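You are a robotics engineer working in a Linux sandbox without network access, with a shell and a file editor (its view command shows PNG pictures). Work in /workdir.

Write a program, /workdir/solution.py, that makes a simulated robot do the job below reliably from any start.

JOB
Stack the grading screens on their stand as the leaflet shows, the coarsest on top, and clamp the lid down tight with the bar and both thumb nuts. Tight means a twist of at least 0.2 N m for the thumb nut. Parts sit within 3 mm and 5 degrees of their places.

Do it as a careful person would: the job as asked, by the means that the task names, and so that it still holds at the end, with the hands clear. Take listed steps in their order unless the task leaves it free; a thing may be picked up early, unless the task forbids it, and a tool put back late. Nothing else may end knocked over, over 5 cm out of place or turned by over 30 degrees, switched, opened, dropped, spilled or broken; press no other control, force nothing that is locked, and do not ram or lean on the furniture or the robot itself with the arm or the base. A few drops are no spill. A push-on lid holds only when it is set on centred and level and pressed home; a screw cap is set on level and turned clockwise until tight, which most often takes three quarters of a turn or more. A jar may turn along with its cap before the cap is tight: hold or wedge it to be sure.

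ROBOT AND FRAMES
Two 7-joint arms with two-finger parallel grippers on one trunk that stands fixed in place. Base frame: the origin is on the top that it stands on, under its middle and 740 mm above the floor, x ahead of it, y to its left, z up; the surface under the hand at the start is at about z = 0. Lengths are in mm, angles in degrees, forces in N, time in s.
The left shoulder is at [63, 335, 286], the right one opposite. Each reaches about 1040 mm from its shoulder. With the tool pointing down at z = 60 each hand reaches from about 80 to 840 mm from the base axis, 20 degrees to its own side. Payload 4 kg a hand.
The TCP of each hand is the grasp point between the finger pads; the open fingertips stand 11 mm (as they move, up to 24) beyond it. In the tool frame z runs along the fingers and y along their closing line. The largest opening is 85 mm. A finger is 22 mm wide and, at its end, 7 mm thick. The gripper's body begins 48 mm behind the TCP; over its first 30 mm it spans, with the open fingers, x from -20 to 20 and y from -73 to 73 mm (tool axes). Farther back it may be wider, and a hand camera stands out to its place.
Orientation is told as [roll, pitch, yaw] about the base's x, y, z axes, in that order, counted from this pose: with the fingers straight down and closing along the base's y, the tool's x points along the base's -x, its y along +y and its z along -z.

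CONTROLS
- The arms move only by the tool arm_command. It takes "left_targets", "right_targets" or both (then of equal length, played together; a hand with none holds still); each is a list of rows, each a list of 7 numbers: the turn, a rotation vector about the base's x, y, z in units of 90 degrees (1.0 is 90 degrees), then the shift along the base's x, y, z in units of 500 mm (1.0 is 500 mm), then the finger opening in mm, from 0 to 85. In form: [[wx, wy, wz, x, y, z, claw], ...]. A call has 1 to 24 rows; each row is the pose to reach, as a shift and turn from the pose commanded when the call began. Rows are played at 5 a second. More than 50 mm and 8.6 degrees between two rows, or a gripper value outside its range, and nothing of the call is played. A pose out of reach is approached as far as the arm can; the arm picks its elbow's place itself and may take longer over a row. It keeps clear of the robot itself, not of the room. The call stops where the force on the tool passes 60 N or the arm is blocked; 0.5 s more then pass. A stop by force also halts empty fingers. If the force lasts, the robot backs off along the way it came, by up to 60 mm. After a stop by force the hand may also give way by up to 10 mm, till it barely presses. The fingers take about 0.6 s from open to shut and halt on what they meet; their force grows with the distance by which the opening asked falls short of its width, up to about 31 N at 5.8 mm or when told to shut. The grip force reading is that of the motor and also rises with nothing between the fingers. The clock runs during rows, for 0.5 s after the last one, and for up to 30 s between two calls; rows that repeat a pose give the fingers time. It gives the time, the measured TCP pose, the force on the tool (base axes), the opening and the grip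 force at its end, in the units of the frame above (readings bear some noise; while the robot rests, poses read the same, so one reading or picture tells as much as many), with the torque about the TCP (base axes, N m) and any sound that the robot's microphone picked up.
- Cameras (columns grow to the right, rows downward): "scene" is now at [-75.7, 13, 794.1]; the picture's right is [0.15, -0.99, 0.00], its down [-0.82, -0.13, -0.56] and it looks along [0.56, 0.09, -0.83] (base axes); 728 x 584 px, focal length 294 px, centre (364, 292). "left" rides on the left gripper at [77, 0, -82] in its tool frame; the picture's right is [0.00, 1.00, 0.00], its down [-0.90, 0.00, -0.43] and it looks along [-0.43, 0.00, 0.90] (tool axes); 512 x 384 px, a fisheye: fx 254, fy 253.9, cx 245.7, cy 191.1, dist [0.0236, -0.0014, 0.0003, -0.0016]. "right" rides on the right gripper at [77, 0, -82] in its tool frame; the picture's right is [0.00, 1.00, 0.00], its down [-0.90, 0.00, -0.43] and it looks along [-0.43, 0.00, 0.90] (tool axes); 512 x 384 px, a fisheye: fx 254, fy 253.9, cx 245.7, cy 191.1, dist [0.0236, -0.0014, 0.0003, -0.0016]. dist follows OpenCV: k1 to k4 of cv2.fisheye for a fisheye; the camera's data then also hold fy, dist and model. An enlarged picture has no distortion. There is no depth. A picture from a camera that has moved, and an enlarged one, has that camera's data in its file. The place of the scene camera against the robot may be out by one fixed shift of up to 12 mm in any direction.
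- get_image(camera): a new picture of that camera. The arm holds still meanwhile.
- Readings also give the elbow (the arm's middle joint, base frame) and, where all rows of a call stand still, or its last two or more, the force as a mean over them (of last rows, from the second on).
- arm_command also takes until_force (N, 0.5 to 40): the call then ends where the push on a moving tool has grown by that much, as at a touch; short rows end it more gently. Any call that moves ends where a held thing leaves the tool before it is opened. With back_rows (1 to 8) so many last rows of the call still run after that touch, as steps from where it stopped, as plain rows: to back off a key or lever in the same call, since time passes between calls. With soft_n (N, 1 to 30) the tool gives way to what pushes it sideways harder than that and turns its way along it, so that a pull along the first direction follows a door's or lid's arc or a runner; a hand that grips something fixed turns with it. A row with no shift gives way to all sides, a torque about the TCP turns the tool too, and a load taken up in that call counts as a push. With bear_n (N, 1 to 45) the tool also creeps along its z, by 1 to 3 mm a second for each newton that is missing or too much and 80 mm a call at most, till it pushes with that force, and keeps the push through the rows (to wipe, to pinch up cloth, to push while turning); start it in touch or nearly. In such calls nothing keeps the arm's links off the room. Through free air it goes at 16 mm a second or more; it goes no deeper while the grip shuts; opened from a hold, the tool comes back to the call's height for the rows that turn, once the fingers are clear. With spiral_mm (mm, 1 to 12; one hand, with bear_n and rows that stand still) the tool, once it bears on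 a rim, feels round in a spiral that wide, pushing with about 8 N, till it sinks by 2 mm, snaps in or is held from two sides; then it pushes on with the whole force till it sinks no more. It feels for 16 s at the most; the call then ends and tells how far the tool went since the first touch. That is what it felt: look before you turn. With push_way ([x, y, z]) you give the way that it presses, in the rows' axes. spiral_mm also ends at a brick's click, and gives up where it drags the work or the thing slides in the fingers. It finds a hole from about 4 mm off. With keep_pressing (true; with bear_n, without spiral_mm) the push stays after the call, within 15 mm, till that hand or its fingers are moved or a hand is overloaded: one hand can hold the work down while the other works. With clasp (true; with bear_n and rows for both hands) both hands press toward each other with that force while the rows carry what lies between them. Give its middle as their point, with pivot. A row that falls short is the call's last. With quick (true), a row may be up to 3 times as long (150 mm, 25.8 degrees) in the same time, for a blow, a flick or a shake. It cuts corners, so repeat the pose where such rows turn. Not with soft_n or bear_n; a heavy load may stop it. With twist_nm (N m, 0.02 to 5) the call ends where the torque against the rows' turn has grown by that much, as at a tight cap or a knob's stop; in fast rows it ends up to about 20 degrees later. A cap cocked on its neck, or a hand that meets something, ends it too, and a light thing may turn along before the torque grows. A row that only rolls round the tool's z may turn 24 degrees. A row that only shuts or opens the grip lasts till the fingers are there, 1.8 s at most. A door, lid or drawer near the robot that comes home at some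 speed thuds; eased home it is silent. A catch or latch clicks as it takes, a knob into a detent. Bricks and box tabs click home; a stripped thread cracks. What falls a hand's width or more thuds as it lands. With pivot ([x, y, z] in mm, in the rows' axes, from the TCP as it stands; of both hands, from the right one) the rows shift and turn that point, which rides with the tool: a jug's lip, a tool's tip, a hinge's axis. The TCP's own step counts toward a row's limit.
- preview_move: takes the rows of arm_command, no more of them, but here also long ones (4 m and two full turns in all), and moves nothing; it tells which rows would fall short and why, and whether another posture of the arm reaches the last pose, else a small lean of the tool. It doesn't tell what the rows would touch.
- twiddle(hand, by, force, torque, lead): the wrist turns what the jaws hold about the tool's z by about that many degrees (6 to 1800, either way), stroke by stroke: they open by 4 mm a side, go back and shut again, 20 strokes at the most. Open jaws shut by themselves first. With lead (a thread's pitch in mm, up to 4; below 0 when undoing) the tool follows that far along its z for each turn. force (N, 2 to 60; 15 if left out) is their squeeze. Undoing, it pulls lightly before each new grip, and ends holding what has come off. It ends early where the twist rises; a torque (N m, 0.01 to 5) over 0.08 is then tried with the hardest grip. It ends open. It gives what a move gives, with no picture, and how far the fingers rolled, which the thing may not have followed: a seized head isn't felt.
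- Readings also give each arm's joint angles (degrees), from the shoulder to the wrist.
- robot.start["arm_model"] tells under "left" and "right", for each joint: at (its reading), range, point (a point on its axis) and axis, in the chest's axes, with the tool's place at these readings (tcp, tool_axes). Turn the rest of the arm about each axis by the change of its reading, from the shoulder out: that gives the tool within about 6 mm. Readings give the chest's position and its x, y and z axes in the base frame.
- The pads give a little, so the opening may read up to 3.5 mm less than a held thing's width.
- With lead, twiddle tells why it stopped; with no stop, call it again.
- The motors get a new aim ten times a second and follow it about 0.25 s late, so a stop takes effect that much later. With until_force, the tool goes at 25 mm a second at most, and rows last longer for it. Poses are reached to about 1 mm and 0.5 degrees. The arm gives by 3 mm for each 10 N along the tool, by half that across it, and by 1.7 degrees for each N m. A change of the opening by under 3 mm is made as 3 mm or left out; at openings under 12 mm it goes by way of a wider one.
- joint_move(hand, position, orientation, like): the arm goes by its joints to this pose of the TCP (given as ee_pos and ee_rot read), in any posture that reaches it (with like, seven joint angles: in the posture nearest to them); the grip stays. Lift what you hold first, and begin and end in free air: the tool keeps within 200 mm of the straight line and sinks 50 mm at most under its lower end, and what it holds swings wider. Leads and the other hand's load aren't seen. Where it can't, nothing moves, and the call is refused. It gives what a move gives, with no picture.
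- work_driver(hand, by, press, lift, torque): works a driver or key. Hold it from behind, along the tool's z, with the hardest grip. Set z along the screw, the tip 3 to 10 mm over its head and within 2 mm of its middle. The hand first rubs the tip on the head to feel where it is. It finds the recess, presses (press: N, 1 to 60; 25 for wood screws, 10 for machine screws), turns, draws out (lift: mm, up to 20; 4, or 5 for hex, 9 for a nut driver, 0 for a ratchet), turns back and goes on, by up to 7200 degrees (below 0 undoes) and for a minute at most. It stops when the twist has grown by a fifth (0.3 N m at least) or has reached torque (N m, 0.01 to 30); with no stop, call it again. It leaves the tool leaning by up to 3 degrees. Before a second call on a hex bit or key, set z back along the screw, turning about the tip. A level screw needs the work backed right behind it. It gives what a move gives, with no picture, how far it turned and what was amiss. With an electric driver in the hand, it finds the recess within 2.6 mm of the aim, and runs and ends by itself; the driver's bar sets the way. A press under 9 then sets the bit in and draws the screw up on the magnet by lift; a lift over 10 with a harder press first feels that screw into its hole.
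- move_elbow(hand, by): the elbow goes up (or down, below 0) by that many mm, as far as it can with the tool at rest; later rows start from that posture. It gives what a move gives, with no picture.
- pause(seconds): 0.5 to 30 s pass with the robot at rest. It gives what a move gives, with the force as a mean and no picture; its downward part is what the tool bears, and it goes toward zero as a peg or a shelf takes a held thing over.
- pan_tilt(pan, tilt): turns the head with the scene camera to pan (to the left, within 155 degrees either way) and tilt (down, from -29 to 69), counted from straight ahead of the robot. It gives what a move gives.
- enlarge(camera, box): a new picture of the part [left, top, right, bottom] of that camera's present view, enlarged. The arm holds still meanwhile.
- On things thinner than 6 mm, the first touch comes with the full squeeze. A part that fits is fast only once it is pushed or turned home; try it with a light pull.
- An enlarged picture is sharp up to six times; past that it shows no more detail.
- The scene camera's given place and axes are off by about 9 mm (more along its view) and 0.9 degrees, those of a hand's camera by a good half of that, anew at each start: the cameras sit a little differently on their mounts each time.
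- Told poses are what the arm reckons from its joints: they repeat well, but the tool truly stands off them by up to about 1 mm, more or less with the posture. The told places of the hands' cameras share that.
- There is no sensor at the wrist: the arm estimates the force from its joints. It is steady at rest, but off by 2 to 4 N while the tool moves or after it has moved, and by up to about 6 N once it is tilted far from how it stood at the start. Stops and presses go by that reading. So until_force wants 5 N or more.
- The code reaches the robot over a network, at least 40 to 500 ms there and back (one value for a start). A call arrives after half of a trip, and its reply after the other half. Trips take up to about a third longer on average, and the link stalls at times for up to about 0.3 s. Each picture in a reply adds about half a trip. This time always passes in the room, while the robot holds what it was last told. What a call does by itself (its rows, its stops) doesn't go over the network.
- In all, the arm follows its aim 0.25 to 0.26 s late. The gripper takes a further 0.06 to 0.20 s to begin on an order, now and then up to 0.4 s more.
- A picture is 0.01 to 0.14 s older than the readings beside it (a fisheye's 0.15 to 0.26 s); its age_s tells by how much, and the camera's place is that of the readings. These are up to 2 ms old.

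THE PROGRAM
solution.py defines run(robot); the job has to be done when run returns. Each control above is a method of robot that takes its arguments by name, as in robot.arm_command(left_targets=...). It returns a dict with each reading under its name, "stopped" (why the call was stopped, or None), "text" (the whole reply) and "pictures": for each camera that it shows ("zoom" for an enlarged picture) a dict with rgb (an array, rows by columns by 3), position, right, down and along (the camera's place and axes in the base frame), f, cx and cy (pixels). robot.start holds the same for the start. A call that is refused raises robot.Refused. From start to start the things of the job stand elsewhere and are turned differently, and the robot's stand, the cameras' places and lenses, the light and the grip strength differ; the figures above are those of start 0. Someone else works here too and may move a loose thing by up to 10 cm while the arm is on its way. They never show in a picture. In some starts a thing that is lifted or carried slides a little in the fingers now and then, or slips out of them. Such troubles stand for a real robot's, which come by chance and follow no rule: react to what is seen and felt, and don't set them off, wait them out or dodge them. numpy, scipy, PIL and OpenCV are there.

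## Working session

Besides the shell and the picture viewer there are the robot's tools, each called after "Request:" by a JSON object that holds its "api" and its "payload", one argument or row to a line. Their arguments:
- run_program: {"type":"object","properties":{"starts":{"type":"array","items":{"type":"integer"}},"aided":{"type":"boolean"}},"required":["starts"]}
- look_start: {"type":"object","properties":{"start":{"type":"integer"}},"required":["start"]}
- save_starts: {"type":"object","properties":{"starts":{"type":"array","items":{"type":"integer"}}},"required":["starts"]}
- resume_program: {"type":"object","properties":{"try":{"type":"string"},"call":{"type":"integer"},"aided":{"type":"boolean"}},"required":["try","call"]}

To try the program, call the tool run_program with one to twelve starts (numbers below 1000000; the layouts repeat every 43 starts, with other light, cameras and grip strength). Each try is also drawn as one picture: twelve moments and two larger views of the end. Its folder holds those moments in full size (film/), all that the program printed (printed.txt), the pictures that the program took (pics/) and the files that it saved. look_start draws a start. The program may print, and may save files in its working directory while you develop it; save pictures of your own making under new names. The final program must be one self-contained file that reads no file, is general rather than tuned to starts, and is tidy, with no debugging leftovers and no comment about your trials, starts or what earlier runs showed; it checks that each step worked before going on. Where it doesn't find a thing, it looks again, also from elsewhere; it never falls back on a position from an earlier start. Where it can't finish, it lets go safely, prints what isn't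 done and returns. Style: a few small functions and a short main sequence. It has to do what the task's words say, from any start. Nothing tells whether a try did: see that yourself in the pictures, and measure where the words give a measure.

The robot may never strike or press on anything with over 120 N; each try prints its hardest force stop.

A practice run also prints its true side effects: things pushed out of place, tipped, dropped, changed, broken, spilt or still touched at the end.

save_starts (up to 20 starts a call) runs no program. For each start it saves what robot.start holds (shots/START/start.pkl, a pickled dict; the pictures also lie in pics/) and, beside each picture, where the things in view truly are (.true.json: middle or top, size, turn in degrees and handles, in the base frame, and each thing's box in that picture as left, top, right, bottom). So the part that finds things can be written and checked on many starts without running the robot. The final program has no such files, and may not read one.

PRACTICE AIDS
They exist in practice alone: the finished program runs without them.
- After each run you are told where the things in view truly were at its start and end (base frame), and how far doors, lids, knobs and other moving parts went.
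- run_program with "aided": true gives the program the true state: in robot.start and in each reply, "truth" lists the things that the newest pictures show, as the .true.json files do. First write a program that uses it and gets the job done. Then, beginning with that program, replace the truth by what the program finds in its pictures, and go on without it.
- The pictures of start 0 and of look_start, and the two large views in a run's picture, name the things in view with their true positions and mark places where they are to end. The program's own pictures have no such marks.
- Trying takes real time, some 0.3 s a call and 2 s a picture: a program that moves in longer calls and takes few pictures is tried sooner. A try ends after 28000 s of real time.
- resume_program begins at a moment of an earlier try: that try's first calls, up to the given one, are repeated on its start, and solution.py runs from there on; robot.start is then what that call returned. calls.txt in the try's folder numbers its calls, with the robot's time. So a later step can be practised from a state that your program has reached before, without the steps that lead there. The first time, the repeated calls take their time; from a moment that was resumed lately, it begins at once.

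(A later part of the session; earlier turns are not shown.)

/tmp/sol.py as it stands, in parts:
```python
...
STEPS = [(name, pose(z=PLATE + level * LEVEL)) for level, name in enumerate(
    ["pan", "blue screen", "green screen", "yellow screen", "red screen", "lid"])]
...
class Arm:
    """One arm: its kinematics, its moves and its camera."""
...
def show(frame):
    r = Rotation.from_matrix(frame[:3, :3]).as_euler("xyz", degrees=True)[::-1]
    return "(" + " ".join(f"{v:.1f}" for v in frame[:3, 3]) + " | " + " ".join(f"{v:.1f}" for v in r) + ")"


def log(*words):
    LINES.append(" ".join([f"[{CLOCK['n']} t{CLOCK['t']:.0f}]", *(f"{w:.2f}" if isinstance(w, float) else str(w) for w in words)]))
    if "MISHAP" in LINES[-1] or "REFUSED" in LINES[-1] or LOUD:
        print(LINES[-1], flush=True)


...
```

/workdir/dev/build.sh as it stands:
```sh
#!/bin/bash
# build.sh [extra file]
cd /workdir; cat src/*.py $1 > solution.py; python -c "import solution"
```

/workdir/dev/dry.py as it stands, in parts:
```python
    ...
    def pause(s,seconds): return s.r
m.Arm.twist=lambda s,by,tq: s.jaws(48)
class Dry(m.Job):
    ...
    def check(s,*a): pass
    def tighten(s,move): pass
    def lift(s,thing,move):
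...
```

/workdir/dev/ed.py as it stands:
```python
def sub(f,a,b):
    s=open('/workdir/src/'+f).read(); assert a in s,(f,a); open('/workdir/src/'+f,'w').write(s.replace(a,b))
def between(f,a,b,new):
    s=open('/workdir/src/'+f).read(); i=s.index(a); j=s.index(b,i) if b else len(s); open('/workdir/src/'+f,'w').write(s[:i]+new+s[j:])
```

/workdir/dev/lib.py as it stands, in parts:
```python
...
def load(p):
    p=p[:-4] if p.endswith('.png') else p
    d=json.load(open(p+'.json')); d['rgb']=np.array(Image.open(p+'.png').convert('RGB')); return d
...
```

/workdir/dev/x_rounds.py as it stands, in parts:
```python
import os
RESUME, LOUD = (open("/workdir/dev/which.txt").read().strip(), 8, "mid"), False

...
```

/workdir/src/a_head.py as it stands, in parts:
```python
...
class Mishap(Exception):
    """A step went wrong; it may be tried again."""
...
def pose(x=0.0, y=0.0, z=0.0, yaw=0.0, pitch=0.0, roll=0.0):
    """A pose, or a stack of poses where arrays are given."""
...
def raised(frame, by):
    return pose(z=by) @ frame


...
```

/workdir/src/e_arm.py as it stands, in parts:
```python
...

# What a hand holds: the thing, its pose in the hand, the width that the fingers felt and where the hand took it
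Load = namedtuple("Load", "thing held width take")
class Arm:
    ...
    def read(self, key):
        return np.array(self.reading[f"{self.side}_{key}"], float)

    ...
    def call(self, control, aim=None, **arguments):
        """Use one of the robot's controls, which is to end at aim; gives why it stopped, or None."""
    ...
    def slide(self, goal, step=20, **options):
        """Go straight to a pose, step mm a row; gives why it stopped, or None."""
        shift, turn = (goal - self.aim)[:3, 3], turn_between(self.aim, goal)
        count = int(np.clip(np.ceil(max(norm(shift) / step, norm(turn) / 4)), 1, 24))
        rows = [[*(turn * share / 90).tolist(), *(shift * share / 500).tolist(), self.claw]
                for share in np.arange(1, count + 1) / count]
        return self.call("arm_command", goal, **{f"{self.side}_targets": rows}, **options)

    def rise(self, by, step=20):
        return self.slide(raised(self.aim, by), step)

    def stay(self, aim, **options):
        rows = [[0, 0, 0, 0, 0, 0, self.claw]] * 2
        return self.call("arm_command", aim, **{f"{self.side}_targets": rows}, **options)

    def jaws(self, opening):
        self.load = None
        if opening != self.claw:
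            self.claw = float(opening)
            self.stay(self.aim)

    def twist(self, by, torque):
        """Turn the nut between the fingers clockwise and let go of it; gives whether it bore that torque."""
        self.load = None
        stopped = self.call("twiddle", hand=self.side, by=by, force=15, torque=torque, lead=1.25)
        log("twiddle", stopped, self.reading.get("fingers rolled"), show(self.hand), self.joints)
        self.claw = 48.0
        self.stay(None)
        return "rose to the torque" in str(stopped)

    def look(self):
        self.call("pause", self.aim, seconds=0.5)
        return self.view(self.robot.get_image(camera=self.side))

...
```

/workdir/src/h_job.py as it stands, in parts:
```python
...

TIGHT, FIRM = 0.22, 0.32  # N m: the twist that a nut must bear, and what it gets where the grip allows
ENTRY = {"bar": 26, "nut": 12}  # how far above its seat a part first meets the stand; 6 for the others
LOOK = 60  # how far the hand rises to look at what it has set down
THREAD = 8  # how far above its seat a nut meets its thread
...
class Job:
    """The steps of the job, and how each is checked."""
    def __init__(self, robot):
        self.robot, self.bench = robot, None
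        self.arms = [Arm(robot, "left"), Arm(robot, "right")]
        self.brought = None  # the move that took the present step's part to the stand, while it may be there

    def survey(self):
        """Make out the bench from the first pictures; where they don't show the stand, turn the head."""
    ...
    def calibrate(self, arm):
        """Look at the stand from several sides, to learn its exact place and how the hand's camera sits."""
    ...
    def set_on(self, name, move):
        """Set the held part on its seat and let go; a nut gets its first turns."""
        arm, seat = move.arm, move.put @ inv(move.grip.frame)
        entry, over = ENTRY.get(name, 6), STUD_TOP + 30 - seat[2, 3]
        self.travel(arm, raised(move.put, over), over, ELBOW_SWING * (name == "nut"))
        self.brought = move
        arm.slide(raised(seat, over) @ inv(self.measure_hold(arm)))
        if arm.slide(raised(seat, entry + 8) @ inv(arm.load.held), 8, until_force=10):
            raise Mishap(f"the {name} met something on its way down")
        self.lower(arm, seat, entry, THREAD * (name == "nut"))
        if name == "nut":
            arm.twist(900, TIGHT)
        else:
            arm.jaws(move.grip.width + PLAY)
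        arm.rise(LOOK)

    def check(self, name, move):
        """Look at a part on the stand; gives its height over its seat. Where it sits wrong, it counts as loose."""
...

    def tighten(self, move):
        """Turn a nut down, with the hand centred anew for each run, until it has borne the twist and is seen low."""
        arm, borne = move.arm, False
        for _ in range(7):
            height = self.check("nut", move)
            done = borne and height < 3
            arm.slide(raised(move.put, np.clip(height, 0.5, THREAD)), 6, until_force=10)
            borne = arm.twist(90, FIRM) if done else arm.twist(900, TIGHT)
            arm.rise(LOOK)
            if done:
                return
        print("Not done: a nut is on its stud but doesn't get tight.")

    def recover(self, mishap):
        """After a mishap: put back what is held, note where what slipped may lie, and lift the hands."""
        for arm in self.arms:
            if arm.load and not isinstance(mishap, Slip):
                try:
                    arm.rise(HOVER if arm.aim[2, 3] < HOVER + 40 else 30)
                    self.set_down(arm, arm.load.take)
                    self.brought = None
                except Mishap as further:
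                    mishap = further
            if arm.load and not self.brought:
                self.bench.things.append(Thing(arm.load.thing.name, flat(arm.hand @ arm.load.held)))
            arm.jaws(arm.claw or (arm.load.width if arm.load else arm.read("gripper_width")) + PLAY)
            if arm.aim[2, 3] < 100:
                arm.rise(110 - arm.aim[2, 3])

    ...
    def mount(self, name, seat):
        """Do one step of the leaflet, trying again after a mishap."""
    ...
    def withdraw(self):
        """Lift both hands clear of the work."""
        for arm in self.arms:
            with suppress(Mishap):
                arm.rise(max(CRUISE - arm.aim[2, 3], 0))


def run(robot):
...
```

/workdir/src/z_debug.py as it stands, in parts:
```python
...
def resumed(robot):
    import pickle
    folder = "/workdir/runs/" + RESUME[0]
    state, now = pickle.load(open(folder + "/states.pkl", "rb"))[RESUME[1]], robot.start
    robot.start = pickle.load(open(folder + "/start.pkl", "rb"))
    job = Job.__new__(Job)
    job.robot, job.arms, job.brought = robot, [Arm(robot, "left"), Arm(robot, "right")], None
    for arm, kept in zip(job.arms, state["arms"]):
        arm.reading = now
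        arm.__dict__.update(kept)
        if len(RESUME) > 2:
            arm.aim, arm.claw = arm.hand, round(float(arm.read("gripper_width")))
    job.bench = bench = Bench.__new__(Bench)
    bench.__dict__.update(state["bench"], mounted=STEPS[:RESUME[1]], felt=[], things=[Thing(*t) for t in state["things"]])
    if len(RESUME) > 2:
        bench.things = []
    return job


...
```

```bash
cd /workdir; python - <<'E'
import sys; sys.path.insert(0,'dev')
from rec import *
G=[];J=[]
for d in sorted(glob.glob('runs/02[345]_*')+glob.glob('runs/018_*')):
    R=pickle.load(open(d+'/record.pkl','rb')); g=[]
    for i,(n,name,kw,r) in enumerate(R):
        if name=='twiddle':
            p=R[i-1][3]; J.append((kw['hand'],round(p[kw['hand']+'_joint angles'][6]/10)*10))
            if p[kw['hand']+'_gripper_force']>5: g.append(p[kw['hand']+'_gripper_force'])
    G+=g[:1]
print(np.sort(G)); from collections import Counter; print(sorted(Counter(J).items()))
E
python - <<'E'
import sys; sys.path.insert(0,'/workdir/dev')
from ed import *
between('e_arm.py','    def twist(self','    def look(self','''    def twist(self):
        """Spin the nut between the fingers down by some turns and let go of it; gives whether it came to its seat."""
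        self.load = None
        stopped = self.call("twiddle", hand=self.side, by=900, force=15, torque=SEATED, lead=1.25)
        log("twiddle", stopped, self.reading.get("fingers rolled"), show(self.hand), self.joints)
        self.claw = 48.0
        self.stay(None)
        return "rose to the torque" in str(stopped)

    def nip(self):
        """Turn a seated nut on slowly with the hardest grip and let go of it; gives the twist that it bore."""
        self.jaws(0)
        felt = []
        while len(felt) < 20 and np.mean(felt[-2:] or 0) < FIRM:
            self.slide(self.aim @ pose(yaw=-2.5))
            felt.append(self.read("torque")[2])
        self.jaws(48)
        log("nip", round(np.mean(sorted(felt)[-3:]), 2), self.read("torque")[2], felt and np.array(felt))
        return np.mean(sorted(felt)[-3:])

''')
sub('e_arm.py','''# What a hand holds''','''SEATED, TIGHT, FIRM = 0.22, 0.27, 0.6  # N m: the twist that ends a nut's run, the least it must bear, and the most

# What a hand holds''')
sub('h_job.py','''TIGHT, FIRM = 0.22, 0.32  # N m: the twist that a nut must bear, and what it gets where the grip allows
''','')
sub('h_job.py','arm.twist(900, TIGHT)\n        else','arm.twist()\n        else')
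between('h_job.py','    def tighten(self','    def recover(self','''    def tighten(self, move):
        """Turn a nut down, with the hand centred anew for each run, until it is seen low and has borne the twist."""
        arm, seated = move.arm, False
        for _ in range(10):
            height = self.check("nut", move)
            arm.slide(raised(move.put, np.clip(height, 0.5, THREAD)), 6, until_force=10)
            if seated and height < 3:
                seated, tight = False, arm.nip() > TIGHT
            else:
                seated, tight = arm.twist(), False
            arm.rise(LOOK)
            if tight:
                return
        raise Mishap("a nut is on its stud but doesn't get tight")

''')
E
sed -n '/def recover/,$p' src/h_job.py
```

```text
[21.5 21.8 22.1 22.6 22.7 23.7 24.2 24.4 25.  25.7 25.9 26.  26.6 27.2 28.  28.7 29.1 29.6 29.6 30.2 30.8 31.6 32.  32.2 32.6 32.7 32.9 32.9 33.8 33.8 34.4 35.1 35.8 36.7 36.7 36.8 37.6 38.  38.3
 38.6 39.  39.3 41.5 41.6 42.2 43.8 44. ]
[(('left', -60), 27), (('left', -50), 6), (('left', -40), 84), (('right', -60), 13), (('right', -50), 59), (('right', -40), 79), (('right', -30), 7), (('right', -10), 5), (('right', 40), 48), (('right', 50), 48)]
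    def recover(self, mishap):
        """After a mishap: put back what is held, note where what slipped may lie, and lift the hands."""
        for arm in self.arms:
            if arm.load and not isinstance(mishap, Slip):
                try:
                    arm.rise(HOVER if arm.aim[2, 3] < HOVER + 40 else 30)
                    self.set_down(arm, arm.load.take)
                    self.brought = None
                except Mishap as further:
                    mishap = further
            if arm.load and not self.brought:
                self.bench.things.append(Thing(arm.load.thing.name, flat(arm.hand @ arm.load.held)))
            arm.jaws(arm.claw or (arm.load.width if arm.load else arm.read("gripper_width")) + PLAY)
            if arm.aim[2, 3] < 100:
                arm.rise(110 - arm.aim[2, 3])

    def handle(self, thing, seat, shift):
        """Do the next thing that brings a part nearer to its seat."""
        move = self.approach(thing, seat, shift)
        self.straddle(move)
        if move.put is None:
            return self.tip_over(thing, move)
        self.lift(thing, move)
        return self.set_on(thing.name, move) if move.seated else self.set_down(move.arm, move.put)

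    def advance(self, name, seat):
        """Do the next thing for a step of the leaflet; gives whether its part is then seen in place."""
        if not self.brought:
            first = in_the_way(self.bench, self.arms)
            self.handle(*first or (self.find(name), seat), shift=bool(first))
        if self.brought and name == "nut":
            self.tighten(self.brought)
        elif self.brought:
            self.check(name, self.brought)
        return bool(self.brought)

    def mount(self, name, seat):
        """Do one step of the leaflet, trying again after a mishap."""
        trouble = Mishap(f"the {name} could not be brought to the stand")
        for _ in range(16):
            try:
                if self.advance(name, seat):
                    self.bench.mounted.append((name, seat))
                    self.bench.felt, self.brought = [], None
                    return
            except Mishap as mishap:
                log(f"MISHAP {name}: {mishap}")
                trouble = mishap
                self.recover(mishap)
        raise trouble

    def withdraw(self):
        """Lift both hands clear of the work."""
        for arm in self.arms:
            with suppress(Mishap):
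                arm.rise(max(CRUISE - arm.aim[2, 3], 0))


def run(robot):
    job, left = Job(robot), list(STEPS)
    try:
        job.survey()
        for arm in job.arms * 2:
            if arm.stand is None:
                job.calibrate(arm)
        while left:
            job.mount(*left[0])
            left.pop(0)
    except Mishap as mishap:
        print(f"Not done: {', '.join(name for name, _ in left)}, because {mishap}.")
    job.withdraw()
```

```bash
cd /workdir; python - <<'E'
import sys; sys.path.insert(0,'/workdir/dev')
from ed import *
between('h_job.py','    def tighten(self','    def recover(self','''    def reach_nut(self, move):
        """Look at a nut on its stud and lower the open fingers round it; gives its height over its seat."""
        height = self.check("nut", move)
        move.arm.slide(raised(move.put, np.clip(height, 0.5, THREAD)), 6, until_force=10)
        return height

    def run_down(self, move):
        """Turn a nut down, with the hand centred anew for each run, until it resists and is seen low."""
        for _ in range(6):
            self.reach_nut(move)
            seated = move.arm.twist()
            move.arm.rise(LOOK)
            if seated and self.check("nut", move) < 3:
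                self.nuts.append(move)
                return
        raise Mishap("the nut doesn't come down on the bar")

    def clamp(self):
        """Tighten the nuts by turns, as each slackens the other, until both have borne the twist twice running."""
        borne = []
        for move in self.nuts * 8:
            borne.append(False)
            with suppress(Mishap):
                self.reach_nut(move)
                borne[-1] = move.arm.nip() > TIGHT
                move.arm.rise(LOOK)
            if sum(borne[-4:]) == 4:
                return
        raise Mishap("the nuts are not felt to bear the twist")

''')
sub('h_job.py','self.tighten(self.brought)','self.run_down(self.brought)')
sub('h_job.py','''while it may be there
''','''while it may be there
        self.nuts = []  # the moves that put the nuts on their studs
''')
between('h_job.py','def run(robot):',None,'''def run(robot):
    job, left = Job(robot), [name for name, _ in STEPS] + ["tightening"]
    try:
        job.survey()
        for arm in job.arms * 2:
            if arm.stand is None:
                job.calibrate(arm)
        for name, seat in STEPS:
            job.mount(name, seat)
            left.pop(0)
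        job.clamp()
    except Mishap as mishap:
        print(f"Not done: {', '.join(left)}, because {mishap}.")
    job.withdraw()
''')
sub('z_debug.py','job.robot, job.arms, job.brought = robot, [Arm(robot, "left"), Arm(robot, "right")], None','job.robot, job.arms, job.brought, job.nuts = robot, [Arm(robot, "left"), Arm(robot, "right")], None, []')
E
sed -i 's/def tighten(s,move): pass/def run_down(s,move): pass/; s/m.Arm.twist=lambda s,by,tq: s.jaws(48)/m.Arm.twist=lambda s: s.jaws(48)/' dev/dry.py
cat > dev/x_probe.py <<'E'


def nut_yaw(job, arm):
    r = job.robot.get_image(camera=arm.side)
    return [t["yaw"] for t in r["truth"] if "nut" in t["name"] and t["centre"][2] > 100 and np.hypot(*(np.array(t["centre"][:2]) - arm.aim[:2, 3])) < 20][0]


real_nip, real_clamp = Arm.nip, Job.clamp


def clamp(job):
    out = []

    def nip(arm):
        y0 = nut_yaw(job, arm)
        felt = real_nip(arm)
        out.append(f"{felt:.2f}/{(y0 - nut_yaw(job, arm) + 180) % 360 - 180:.0f}")
        return felt
    Arm.nip = nip
    try:
        real_clamp(job)
        out.append("then")
        for move in job.nuts:
            arm = move.arm
            job.reach_nut(move)
            y0 = nut_yaw(job, arm)
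            arm.jaws(0)
            out.append(f"| grip {arm.read('gripper_force')}")
            moved, top = (y0 - nut_yaw(job, arm) + 180) % 360 - 180, 0
            out.append(f"shut {moved:.0f}")
            for _ in range(16):
                arm.slide(arm.aim @ pose(yaw=-2.5))
                tq, now = arm.read('torque')[2], (y0 - nut_yaw(job, arm) + 180) % 360 - 180
                top = max(top, tq)
                if now != moved:
                    out.append(f"{tq:.2f}>{now:.0f}")
                moved = now
            out.append(f"top {top:.2f}")
            arm.jaws(48)
            arm.rise(LOOK)
    finally:
        print(*out)


Job.clamp = clamp
E
dev/build.sh dev/x_probe.py; python - <<'E'
import sys; sys.path.insert(0,'/workdir/dev')
from rec import *
G=[]
for d in sorted(glob.glob('/workdir/runs/02[345]_*')+glob.glob('/workdir/runs/018_*')):
    R=pickle.load(open(d+'/record.pkl','rb'))
    g=[R[i-1][3][kw['hand']+'_gripper_force'] for i,(n,name,kw,r) in enumerate(R) if name=='twiddle']
    if g: G.append((g[0],int(d.split('start')[1])))
print(sorted(G))
E
```

```text
[(21.5, 4), (21.8, 1), (22.1, 14), (22.6, 51), (22.7, 17), (23.7, 10), (24.2, 48), (24.4, 7), (25.0, 9), (25.7, 46), (25.9, 49), (26.0, 18), (26.6, 60), (27.2, 91), (28.0, 16), (28.7, 19), (29.1, 53), (29.6, 8), (29.6, 56), (30.2, 12), (30.8, 0), (31.6, 59), (32.0, 13), (32.2, 62), (32.6, 86), (32.7, 44), (32.9, 3), (32.9, 5), (33.8, 50), (33.8, 55), (34.4, 58), (35.1, 47), (35.8, 92), (36.7, 11), (36.7, 88), (36.8, 61), (37.6, 15), (38.0, 43), (38.3, 6), (38.6, 45), (39.0, 57), (39.3, 87), (41.5, 89), (41.6, 90), (42.2, 2), (43.8, 52), (44.0, 54)]
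```

Request:
{"api": "run_program", "payload": {
  "starts": [4,1,14,51,17,60,90,54,61,92],
  "aided": true
}}

```text
start 4: the program ran to its end; ended at 1237 s after 512 calls; force stops 0; side effects: none; picture: runs/030_start4/film.png
truly, at the start (base frame, mm): catch pan middle [409.0, -225.0, 16.0], turned -100.0 degrees; blue grading screen middle [456.0, 206.0, 16.0], turned 153.0 degrees; green grading screen middle [217.0, -361.0, 16.0], turned -179.0 degrees; yellow grading screen middle [464.0, 15.0, 16.0], turned -12.0 degrees; red grading screen middle [156.0, -123.0, 16.0], turned -158.0 degrees; screen lid middle [213.0, 106.0, 12.0], turned -61.0 degrees; clamp bar middle [636.0, 115.0, 7.0], turned -108.0 degrees; thumb nut middle [211.0, 282.0, 7.0], turned 155.0 degrees; thumb nut middle [358.0, -402.0, 7.0], turned -166.0 degrees; grading leaflet middle [640.0, -250.0, 133.0], turned -90.0 degrees
truly, at the end (base frame, mm): catch pan middle [328.0, -10.0, 32.0], turned -90.0 degrees; blue grading screen middle [329.0, -10.0, 58.0], turned -90.0 degrees; green grading screen middle [329.0, -10.0, 84.0], turned -90.0 degrees; yellow grading screen middle [329.0, -10.0, 110.0], turned -90.0 degrees; red grading screen middle [329.0, -10.0, 136.0], turned -90.0 degrees; screen lid middle [346.0, -10.0, 158.0], turned -1.0 degrees; clamp bar middle [346.0, -10.0, 177.0], turned 90.0 degrees; thumb nut middle [346.0, -84.0, 191.0], turned 149.0 degrees; thumb nut middle [346.0, 64.0, 191.0], turned 160.0 degrees; grading leaflet middle [640.0, -250.0, 133.0], turned -90.0 degrees
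0.46/8 0.55/1 0.46/1 0.56/0 then | grip 21.6 shut 0 top 0.60 | grip 21.7 shut 0 top 0.52

start 1: the program ran to its end; ended at 1718 s after 791 calls; force stops 0; side effects: none; picture: runs/030_start1/film.png
truly, at the start (base frame, mm): catch pan middle [458.0, -221.0, 16.0], turned -93.0 degrees; blue grading screen middle [319.0, 195.0, 16.0], turned 66.0 degrees; green grading screen middle [302.0, -377.0, 16.0], turned 95.0 degrees; yellow grading screen middle [642.0, 70.0, 16.0], turned -137.0 degrees; red grading screen middle [219.0, -195.0, 16.0], turned 62.0 degrees; screen lid middle [311.0, 350.0, 12.0], turned -175.0 degrees; clamp bar middle [171.0, 28.0, 7.0], turned -47.0 degrees; thumb nut middle [450.0, 125.0, 7.0], turned -28.0 degrees; thumb nut middle [423.0, -314.0, 7.0], turned 44.0 degrees; grading leaflet middle [640.0, -250.0, 133.0], turned -90.0 degrees
truly, at the end (base frame, mm): catch pan middle [329.0, -10.0, 32.0], turned -90.0 degrees; blue grading screen middle [328.0, -10.0, 58.0], turned -90.0 degrees; green grading screen middle [329.0, -10.0, 84.0], turned -90.0 degrees; yellow grading screen middle [329.0, -10.0, 110.0], turned -90.0 degrees; red grading screen middle [328.0, -10.0, 136.0], turned -90.0 degrees; screen lid middle [344.0, -11.0, 158.0], turned -145.0 degrees; clamp bar middle [346.0, -10.0, 177.0], turned -90.0 degrees; thumb nut middle [346.0, 64.0, 191.0], turned -123.0 degrees; thumb nut middle [346.0, -84.0, 191.0], turned 129.0 degrees; grading leaflet middle [640.0, -250.0, 133.0], turned -90.0 degrees; scrap tray middle [306.0, 490.0, 11.0], turned -90.0 degrees
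0.29/8 0.18/0 0.30/1 0.19/0 0.34/0 0.14/0 0.40/0 0.17/0 0.38/0 0.09/0 0.28/1 0.11/0 0.36/0 0.14/1 0.40/0 0.20/0
Not done: tightening, because the nuts are not felt to bear the twist.

start 14: the program ran to its end; ended at 1184 s after 521 calls; force stops 0; side effects: none; picture: runs/030_start14/film.png
truly, at the start (base frame, mm): catch pan middle [427.0, -275.0, 16.0], turned 9.0 degrees; blue grading screen middle [268.0, 192.0, 16.0], turned 85.0 degrees; green grading screen middle [268.0, -325.0, 16.0], turned 157.0 degrees; yellow grading screen middle [526.0, 211.0, 16.0], turned -27.0 degrees; red grading screen middle [161.0, -4.0, 16.0], turned -153.0 degrees; screen lid middle [305.0, 335.0, 12.0], turned 104.0 degrees; clamp bar middle [473.0, -64.0, 7.0], turned -97.0 degrees; thumb nut middle [407.0, 148.0, 7.0], turned 171.0 degrees; thumb nut middle [319.0, -158.0, 7.0], turned 103.0 degrees; grading leaflet middle [620.0, -246.0, 133.0], turned -91.0 degrees
truly, at the end (base frame, mm): catch pan middle [329.0, -10.0, 32.0], turned -90.0 degrees; blue grading screen middle [328.0, -10.0, 58.0], turned -90.0 degrees; green grading screen middle [328.0, -10.0, 84.0], turned -90.0 degrees; yellow grading screen middle [329.0, -10.0, 110.0], turned -90.0 degrees; red grading screen middle [328.0, -10.0, 136.0], turned -90.0 degrees; screen lid middle [346.0, -9.0, 158.0], turned 74.0 degrees; clamp bar middle [346.0, -10.0, 177.0], turned -90.0 degrees; thumb nut middle [346.0, -84.0, 191.0], turned 175.0 degrees; thumb nut middle [346.0, 64.0, 191.0], turned -114.0 degrees; grading leaflet middle [620.0, -246.0, 133.0], turned -91.0 degrees
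[103 t273] MISHAP green screen: the green screen slipped out of the fingers
0.44/9 0.42/0 0.38/0 0.50/0 then | grip 21.8 shut 0 top 0.51 | grip 21.5 shut 0 top 0.51

start 51: the program ran to its end; ended at 1279 s after 522 calls; force stops 0; side effects: none; picture: runs/030_start51/film.png
truly, at the start (base frame, mm): catch pan middle [408.0, -195.0, 16.0], turned -90.0 degrees; blue grading screen middle [176.0, 165.0, 16.0], turned 5.0 degrees; green grading screen middle [239.0, -278.0, 16.0], turned 112.0 degrees; yellow grading screen middle [486.0, 204.0, 16.0], turned -67.0 degrees; red grading screen middle [148.0, -63.0, 16.0], turned 159.0 degrees; screen lid middle [198.0, 389.0, 12.0], turned -98.0 degrees; clamp bar middle [508.0, 63.0, 7.0], turned 170.0 degrees; thumb nut middle [335.0, 367.0, 7.0], turned -104.0 degrees; thumb nut middle [284.0, -99.0, 7.0], turned 176.0 degrees; grading leaflet middle [597.0, -208.0, 133.0], turned -91.0 degrees
truly, at the end (base frame, mm): catch pan middle [279.0, 40.0, 32.0], turned -90.0 degrees; blue grading screen middle [278.0, 40.0, 58.0], turned -90.0 degrees; green grading screen middle [278.0, 40.0, 84.0], turned -90.0 degrees; yellow grading screen middle [279.0, 40.0, 110.0], turned -90.0 degrees; red grading screen middle [280.0, 40.0, 136.0], turned -90.0 degrees; screen lid middle [296.0, 40.0, 158.0], turned 157.0 degrees; clamp bar middle [296.0, 40.0, 177.0], turned 90.0 degrees; thumb nut middle [296.0, -34.0, 191.0], turned -110.0 degrees; thumb nut middle [296.0, 114.0, 191.0], turned -67.0 degrees; grading leaflet middle [597.0, -208.0, 133.0], turned -91.0 degrees
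0.47/9 0.43/1 0.45/0 0.44/0 then | grip 22.4 shut 0 top 0.58 | grip 23.5 shut 0 top 0.51

start 17: the program ran to its end; ended at 1431 s after 614 calls; force stops 0; side effects: none; picture: runs/030_start17/film.png
truly, at the start (base frame, mm): catch pan middle [442.0, -269.0, 16.0], turned -76.0 degrees; blue grading screen middle [255.0, 189.0, 16.0], turned 113.0 degrees; green grading screen middle [219.0, 6.0, 16.0], turned 152.0 degrees; yellow grading screen middle [559.0, 195.0, 16.0], turned -106.0 degrees; red grading screen middle [258.0, -239.0, 16.0], turned -155.0 degrees; screen lid middle [243.0, 350.0, 12.0], turned 78.0 degrees; clamp bar middle [478.0, -41.0, 7.0], turned -88.0 degrees; thumb nut middle [414.0, 254.0, 7.0], turned 87.0 degrees; thumb nut middle [370.0, -453.0, 7.0], turned 69.0 degrees; grading leaflet middle [643.0, -254.0, 133.0], turned -92.0 degrees
truly, at the end (base frame, mm): catch pan middle [329.0, -10.0, 32.0], turned -90.0 degrees; blue grading screen middle [329.0, -10.0, 58.0], turned -90.0 degrees; green grading screen middle [329.0, -10.0, 84.0], turned -90.0 degrees; yellow grading screen middle [329.0, -10.0, 110.0], turned -90.0 degrees; red grading screen middle [328.0, -10.0, 136.0], turned -90.0 degrees; screen lid middle [346.0, -10.0, 158.0], turned -176.0 degrees; clamp bar middle [346.0, -10.0, 177.0], turned 90.0 degrees; thumb nut middle [346.0, 64.0, 191.0], turned -8.0 degrees; thumb nut middle [346.0, -84.0, 191.0], turned -4.0 degrees; grading leaflet middle [643.0, -254.0, 133.0], turned -92.0 degrees; scrap tray middle [306.0, 490.0, 11.0], turned -90.0 degrees
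[62 t157] MISHAP pan: the fingers missed the pan
[168 t402] MISHAP yellow screen: the yellow screen slipped out of the fingers
[334 t874] MISHAP nut: the nut slipped out of the fingers
[340 t881] MISHAP nut: the nut isn't where it was
[358 t913] MISHAP nut: the nut meets no thread this way up
0.41/9 0.62/0 0.37/0 0.65/0 then | grip 23.7 shut 0 0.06>1 -0.06>0 0.17>1 top 0.38 | grip 22.7 shut 0 top 0.86

start 60: the program ran to its end; ended at 1208 s after 535 calls; force stops 0; side effects: none; picture: runs/030_start60/film.png
truly, at the start (base frame, mm): catch pan middle [442.0, -269.0, 16.0], turned -76.0 degrees; blue grading screen middle [255.0, 189.0, 16.0], turned 113.0 degrees; green grading screen middle [219.0, 6.0, 16.0], turned 152.0 degrees; yellow grading screen middle [559.0, 194.0, 16.0], turned -107.0 degrees; red grading screen middle [258.0, -239.0, 16.0], turned -155.0 degrees; screen lid middle [243.0, 350.0, 12.0], turned 78.0 degrees; clamp bar middle [478.0, -41.0, 7.0], turned -88.0 degrees; thumb nut middle [414.0, 254.0, 7.0], turned 87.0 degrees; thumb nut middle [370.0, -453.0, 7.0], turned 69.0 degrees; grading leaflet middle [643.0, -254.0, 133.0], turned -92.0 degrees
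truly, at the end (base frame, mm): catch pan middle [329.0, -10.0, 32.0], turned -91.0 degrees; blue grading screen middle [329.0, -10.0, 58.0], turned -90.0 degrees; green grading screen middle [328.0, -10.0, 84.0], turned -90.0 degrees; yellow grading screen middle [328.0, -10.0, 110.0], turned -90.0 degrees; red grading screen middle [329.0, -10.0, 136.0], turned -90.0 degrees; screen lid middle [346.0, -10.0, 158.0], turned -177.0 degrees; clamp bar middle [346.0, -9.0, 177.0], turned 90.0 degrees; thumb nut middle [346.0, 64.0, 191.0], turned -7.0 degrees; thumb nut middle [346.0, -84.0, 191.0], turned -40.0 degrees; grading leaflet middle [643.0, -254.0, 133.0], turned -92.0 degrees; scrap tray middle [306.0, 490.0, 11.0], turned -90.0 degrees
0.54/9 0.40/1 0.42/0 0.35/0 then | grip 26.8 shut 0 top 0.49 | grip 26.7 shut 0 top 0.36

start 90: the program ran to its end; ended at 1097 s after 498 calls; force stops 0; side effects: none; picture: runs/030_start90/film.png
truly, at the start (base frame, mm): catch pan middle [409.0, -225.0, 16.0], turned -100.0 degrees; blue grading screen middle [456.0, 206.0, 16.0], turned 153.0 degrees; green grading screen middle [217.0, -361.0, 16.0], turned -179.0 degrees; yellow grading screen middle [464.0, 15.0, 16.0], turned -12.0 degrees; red grading screen middle [157.0, -123.0, 16.0], turned -158.0 degrees; screen lid middle [213.0, 106.0, 12.0], turned -61.0 degrees; clamp bar middle [636.0, 116.0, 7.0], turned -108.0 degrees; thumb nut middle [211.0, 283.0, 7.0], turned 155.0 degrees; thumb nut middle [358.0, -402.0, 7.0], turned -166.0 degrees; grading leaflet middle [640.0, -250.0, 133.0], turned -90.0 degrees
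truly, at the end (base frame, mm): catch pan middle [328.0, -10.0, 32.0], turned -90.0 degrees; blue grading screen middle [329.0, -9.0, 58.0], turned -90.0 degrees; green grading screen middle [328.0, -10.0, 84.0], turned -90.0 degrees; yellow grading screen middle [329.0, -10.0, 110.0], turned -90.0 degrees; red grading screen middle [330.0, -10.0, 136.0], turned -90.0 degrees; screen lid middle [346.0, -9.0, 158.0], turned -1.0 degrees; clamp bar middle [346.0, -10.0, 177.0], turned 90.0 degrees; thumb nut middle [346.0, -84.0, 191.0], turned 144.0 degrees; thumb nut middle [346.0, 64.0, 191.0], turned -160.0 degrees; grading leaflet middle [640.0, -250.0, 133.0], turned -90.0 degrees
0.59/11 0.54/0 0.55/1 0.57/1 then | grip 41.8 shut 0 top 0.63 | grip 41.9 shut 0 0.03>1 top 0.45

start 54: the program ran to its end; ended at 1215 s after 522 calls; force stops 0; side effects: none; picture: runs/030_start54/film.png
truly, at the start (base frame, mm): catch pan middle [459.0, -195.0, 16.0], turned -90.0 degrees; blue grading screen middle [281.0, 168.0, 16.0], turned -96.0 degrees; green grading screen middle [229.0, -307.0, 16.0], turned -51.0 degrees; yellow grading screen middle [523.0, 222.0, 16.0], turned 41.0 degrees; red grading screen middle [183.0, -72.0, 16.0], turned -106.0 degrees; screen lid middle [254.0, 311.0, 12.0], turned -89.0 degrees; clamp bar middle [534.0, 32.0, 7.0], turned -18.0 degrees; thumb nut middle [399.0, 181.0, 7.0], turned -73.0 degrees; thumb nut middle [326.0, -141.0, 7.0], turned -141.0 degrees; grading leaflet middle [640.0, -250.0, 133.0], turned -90.0 degrees
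truly, at the end (base frame, mm): catch pan middle [329.0, -10.0, 32.0], turned -90.0 degrees; blue grading screen middle [330.0, -10.0, 58.0], turned -90.0 degrees; green grading screen middle [329.0, -10.0, 84.0], turned -90.0 degrees; yellow grading screen middle [328.0, -10.0, 110.0], turned -90.0 degrees; red grading screen middle [329.0, -10.0, 136.0], turned -90.0 degrees; screen lid middle [346.0, -9.0, 158.0], turned -119.0 degrees; clamp bar middle [347.0, -11.0, 177.0], turned -90.0 degrees; thumb nut middle [346.0, -84.0, 191.0], turned -144.0 degrees; thumb nut middle [346.0, 64.0, 191.0], turned -103.0 degrees; grading leaflet middle [640.0, -250.0, 133.0], turned -90.0 degrees
[122 t287] MISHAP yellow screen: the yellow screen slipped out of the fingers
0.63/12 0.46/5 0.57/0 0.48/1 then | grip 43.7 shut 0 0.54>1 top 0.68 | grip 44.0 shut 0 0.36>1 top 0.53

start 61: the program ran to its end; ended at 1735 s after 812 calls; force stops 0; side effects: none; picture: runs/030_start61/film.png
truly, at the start (base frame, mm): catch pan middle [826.0, -546.0, 16.0], turned 53.0 degrees; blue grading screen middle [310.0, -403.0, 16.0], turned 70.0 degrees; green grading screen middle [575.0, -712.0, 16.0], turned -45.0 degrees; yellow grading screen middle [548.0, 29.0, 16.0], turned 157.0 degrees; red grading screen middle [660.0, -483.0, 16.0], turned -36.0 degrees; screen lid middle [211.0, -178.0, 12.0], turned -108.0 degrees; clamp bar middle [596.0, -128.0, 7.0], turned -116.0 degrees; thumb nut middle [384.0, -202.0, 7.0], turned -42.0 degrees; thumb nut middle [482.0, -464.0, 7.0], turned 102.0 degrees
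truly, at the end (base frame, mm): catch pan middle [522.0, -340.0, 32.0], turned -45.0 degrees; blue grading screen middle [522.0, -341.0, 58.0], turned -45.0 degrees; green grading screen middle [522.0, -341.0, 84.0], turned -45.0 degrees; yellow grading screen middle [522.0, -341.0, 110.0], turned -45.0 degrees; red grading screen middle [523.0, -341.0, 136.0], turned -45.0 degrees; screen lid middle [535.0, -329.0, 158.0], turned -78.0 degrees; clamp bar middle [535.0, -328.0, 177.0], turned -45.0 degrees; thumb nut middle [482.0, -276.0, 191.0], turned 139.0 degrees; thumb nut middle [471.0, -380.0, 7.0], turned -99.0 degrees; worn ring burr middle [407.0, 223.0, 11.0], turned -45.0 degrees; worn cone burr middle [365.0, 266.0, 11.0], turned -45.0 degrees; scrap tray middle [153.0, -3.0, 11.0], turned -45.0 degrees; hopper lid middle [167.0, 209.0, 14.0], turned -45.0 degrees; burr nut middle [4.0, 103.0, 7.0], turned -45.0 degrees
[79 t216] MISHAP blue screen: the fingers missed the blue screen
[238 t525] MISHAP nut: the nut slipped out of the fingers
[278 t766] MISHAP nut: no hand can take the nut
[283 t773] MISHAP nut: the nut isn't where it was
[316 t834] MISHAP nut: no nut is to be seen
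[354 t903] MISHAP nut: no nut is to be seen
[392 t972] MISHAP nut: no nut is to be seen
[430 t1041] MISHAP nut: no nut is to be seen
[468 t1111] MISHAP nut: no nut is to be seen
[506 t1180] MISHAP nut: no nut is to be seen
[544 t1249] MISHAP nut: no nut is to be seen
[582 t1318] MISHAP nut: no nut is to be seen
[620 t1387] MISHAP nut: no nut is to be seen
[658 t1456] MISHAP nut: no nut is to be seen
[696 t1525] MISHAP nut: no nut is to be seen
[734 t1594] MISHAP nut: no nut is to be seen
[772 t1663] MISHAP nut: no nut is to be seen
[810 t1732] MISHAP nut: no nut is to be seen
Not done: nut, tightening, because no nut is to be seen.

start 92: the program ran to its end; ended at 1177 s after 499 calls; force stops 0; side effects: none; picture: runs/030_start92/film.png
truly, at the start (base frame, mm): catch pan middle [170.0, -30.0, 16.0], turned -91.0 degrees; blue grading screen middle [253.0, 204.0, 16.0], turned -99.0 degrees; green grading screen middle [373.0, -310.0, 16.0], turned -80.0 degrees; yellow grading screen middle [513.0, 197.0, 16.0], turned -91.0 degrees; red grading screen middle [259.0, -165.0, 16.0], turned -78.0 degrees; screen lid middle [239.0, 337.0, 12.0], turned 177.0 degrees; clamp bar middle [538.0, 44.0, 7.0], turned -175.0 degrees; thumb nut middle [140.0, 57.0, 7.0], turned -41.0 degrees; thumb nut middle [419.0, -150.0, 7.0], turned 170.0 degrees; grading leaflet middle [631.0, -240.0, 133.0], turned -91.0 degrees
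truly, at the end (base frame, mm): catch pan middle [328.0, -10.0, 32.0], turned -90.0 degrees; blue grading screen middle [329.0, -10.0, 58.0], turned -90.0 degrees; green grading screen middle [329.0, -11.0, 84.0], turned -90.0 degrees; yellow grading screen middle [329.0, -10.0, 110.0], turned -90.0 degrees; red grading screen middle [328.0, -11.0, 136.0], turned -90.0 degrees; screen lid middle [346.0, -10.0, 158.0], turned -138.0 degrees; clamp bar middle [346.0, -10.0, 177.0], turned 90.0 degrees; thumb nut middle [346.0, -84.0, 191.0], turned -50.0 degrees; thumb nut middle [346.0, 64.0, 191.0], turned -126.0 degrees; grading leaflet middle [631.0, -240.0, 133.0], turned -91.0 degrees
0.58/10 0.47/1 0.57/0 0.53/0 then | grip 36.2 shut 0 0.49>1 top 0.60 | grip 35.6 shut 0 0.50>1 top 0.60
```

```bash
cd /workdir; grep -A1 -E "nip" runs/030_start1/log.txt | grep -v check | grep -v '^--' | sed -n 1,6p | cut -c1-230; grep -E "take nut|twiddle" runs/030_start1/log.txt | cut -c1-200;  echo; sed -n '/STEP 7/,/no nut is to be seen/p' runs/030_start61/log.txt | cut -c1-200; for s in 4 14 17 60 54; do echo $s; grep nip runs/030_start$s/log.txt | sed -n 3,4p | cut -d']' -f2 | cut -c1-200; done
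```

```text
[337 t1110] nip 0.29 0.04 [ 0.    0.04  0.29  0.06  0.03  0.1   0.26  0.08  0.09 -0.07  0.07  0.24  0.32  0.19  0.27  0.25  0.12  0.24  0.13  0.12]
[367 t1149] nip 0.18 -0.12 [-0.06  0.03 -0.14 -0.03  0.02 -0.03 -0.06  0.18  0.22  0.14  0.08  0.02  0.02 -0.09 -0.11 -0.05 -0.11 -0.11 -0.16  0.03]
[397 t1190] nip 0.30 -0.06 [0.11 0.09 0.3  0.15 0.15 0.25 0.23 0.02 0.   0.16 0.11 0.1  0.09 0.26 0.33 0.2  0.08 0.13 0.   0.03]
[427 t1230] nip 0.19 -0.11 [ 0.06  0.01  0.02 -0.02 -0.17 -0.24 -0.1   0.14  0.21  0.21  0.08 -0.02 -0.13 -0.02 -0.03 -0.02 -0.06 -0.25 -0.16  0.06]
[457 t1270] nip 0.34 -0.03 [0.29 0.4  0.21 0.28 0.23 0.29 0.21 0.19 0.22 0.13 0.   0.12 0.2  0.28 0.12 0.23 0.33 0.24 0.16 0.01]
[487 t1310] nip 0.14 -0.33 [ 0.1  -0.01 -0.07 -0.09 -0.09 -0.09 -0.16  0.11  0.15  0.15  0.06  0.07 -0.05 -0.06  0.01  0.07 -0.08  0.01 -0.15 -0.22]
[226 t570] take nut left True 0.00 (448.8 126.5 25.4 | -90.0 0.0 0.0) (345.9 64.2 209.7 | -179.9 -0.0 0.0)
[246 t670] twiddle None 900.00 (346.1 64.0 215.4 | -0.2 -0.4 0.2) [  0.2  29.7 -62.6 103.2  29.5  65.3 107.4]
[253 t751] twiddle None 900.00 (346.0 64.2 210.4 | 0.3 -0.3 0.3) [  0.9  29.9 -61.6 103.6  29.5  64.5 107. ]
[260 t799] twiddle the twist at the wrist rose to the torque asked for 335.00 (346.1 64.1 209.5 | 63.6 -0.2 0.2) [  9.2  24.2 -46.2 103.7  19.9  60.9  53.5]
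[265 t810] take nut right True 0.00 (406.8 -306.5 25.4 | 90.0 0.0 0.0) (346.2 -83.5 209.7 | -179.7 -0.0 0.0)
[286 t916] twiddle None 900.00 (346.0 -83.7 215.3 | 0.8 0.0 0.5) [  95.6   37.2   87.5  108.8  -39.5   73.7 -175.1]
[295 t1002] twiddle None 900.00 (346.5 -83.9 212.5 | -0.1 0.1 0.7) [  95.3   37.5   87.4  109.   -40.1   73.6 -175.3]
[304 t1064] twiddle the twist at the wrist rose to the torque asked for 370.00 (346.2 -83.7 209.3 | 158.5 0.1 0.1) [ 77.4  19.5  48.2 108.5 -16.6  59.4 -43.7]

[228 t495] STEP 7 nut
[228 t495] take nut right True 0.00 (482.0 -463.0 25.4 | 45.0 0.0 0.0) (482.3 -275.9 209.0 | -135.0 -0.1 -0.0)
[233 t513] inspect nut True (482.1 -463.7 -0.5 | -0.0 -0.0 0.0) 0.93 0.86 False
[236 t521] gripped 27.40 (-0.0 0.2 0.3 | 0.1 -0.2 -0.1)
[238 t525]   STOP joint_move stopped (right hand): the held thing left the tool; the commanded pose is now the measured one
[238 t525]   HEARD thud
[238 t525] MISHAP nut: the nut slipped out of the fingers
[239 t526] take nut right True 0.00 (383.2 -202.3 25.4 | 45.0 0.0 0.0) (482.3 -275.9 209.0 | -135.0 -0.1 -0.0)
[244 t534] inspect nut True (383.9 -202.4 -0.5 | -0.0 -0.0 -0.0) 0.93 0.94 False
[247 t541] gripped 27.40 (-0.6 -0.2 -0.1 | 0.0 -0.1 0.0)
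[252 t558] hold (0.0 0.0 -1.0 | -0.0 0.0 -0.0) 0.97
[256 t561] hold (0.0 -0.0 -0.0 | 0.0 0.0 -0.0) 0.97
[258 t565] down (-0.0 -0.3 8.1 | -0.1 -0.0 0.0) 0.10 [ 0.   1.4 -0.5]
[259 t629] twiddle None 900.00 (481.7 -276.5 215.2 | 45.0 -0.2 0.3) [  44.3   27.6   54.8   99.6  -24.9   65.9 -117. ]
[264 t642] check nut True (0.0 -0.1 4.8 | 0.0 0.0 0.0) 0.93
[266 t710] twiddle None 900.00 (482.6 -275.6 211.8 | 45.2 -0.4 0.5) [  43.6   27.7   54.    99.8  -25.1   65.4 -116.6]
[271 t722] check nut True (0.0 -0.0 1.1 | 0.0 0.0 0.0) 0.85
[273 t756] twiddle the twist at the wrist rose to the torque asked for 350.00 (482.0 -275.3 208.8 | 109.2 -0.0 0.2) [ 36.9  25.   42.2  99.8 -18.5  62.6 -59.5]
[278 t766] check nut True (0.0 -0.0 0.8 | 0.0 0.0 -0.0) 0.85
[278 t766] STEP 8 nut
[278 t766] MISHAP nut: no hand can take the nut
[278 t766] take nut right True 0.00 (495.0 -468.8 25.4 | 165.0 0.0 0.0) (586.8 -380.6 208.9 | -135.0 -0.1 -0.0)
[283 t773] inspect nut False (494.4 -469.2 -0.5 | 45.0 -0.0 -0.0) 0.00 0.06 False
[283 t773] MISHAP nut: the nut isn't where it was
[316 t834] MISHAP nut: no nut is to be seen
4
 nip 0.46 0.17 [0.41 0.37 0.35 0.29 0.26 0.17 0.16 0.42 0.47 0.44 0.46 0.43 0.41 0.4  0.37 0.34 0.28 0.25 0.24 0.37
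 nip 0.56 0.15 [0.56 0.52 0.4  0.4  0.36 0.36 0.34 0.3  0.28 0.31 0.25 0.36 0.56 0.57 0.49 0.43 0.38 0.38 0.39 0.33
14
 nip 0.38 0.15 [0.33 0.31 0.27 0.34 0.33 0.21 0.23 0.09 0.26 0.33 0.41 0.4  0.34 0.34 0.27 0.32 0.3  0.16 0.22 0.13
 nip 0.50 0.16 [0.15 0.39 0.47 0.41 0.47 0.38 0.38 0.32 0.26 0.25 0.23 0.16 0.15 0.35 0.5  0.52 0.45 0.36 0.31 0.28
17
 nip 0.37 0.11 [-0.01  0.2   0.35  0.35  0.19  0.19  0.26  0.2   0.15  0.12  0.09  0.14  0.05  0.15  0.21  0.24  0.26  0.3   0.4   0.31
 nip 0.65 0.45 [0.55 0.75
60
 nip 0.42 0.01 [-0.01  0.16  0.27  0.45  0.35  0.3   0.33  0.24  0.18  0.17  0.13  0.18  0.09  0.14  0.3   0.4   0.25  0.42  0.26  0.27
 nip 0.35 0.05 [ 0.09  0.08  0.09  0.22  0.37  0.34  0.16  0.2   0.19  0.16  0.14  0.12  0.05 -0.02 -0.01  0.14  0.35  0.32  0.22  0.3 
54
 nip 0.57 0.15 [0.33 0.27 0.18 0.2  0.45 0.57 0.68
 nip 0.48 -0.10 [0.39 0.25 0.2  0.22 0.17 0.03 0.03 0.1  0.25 0.35 0.58 0.47 0.38 0.26 0.37 0.22 0.38 0.14 0.09 0.  
```

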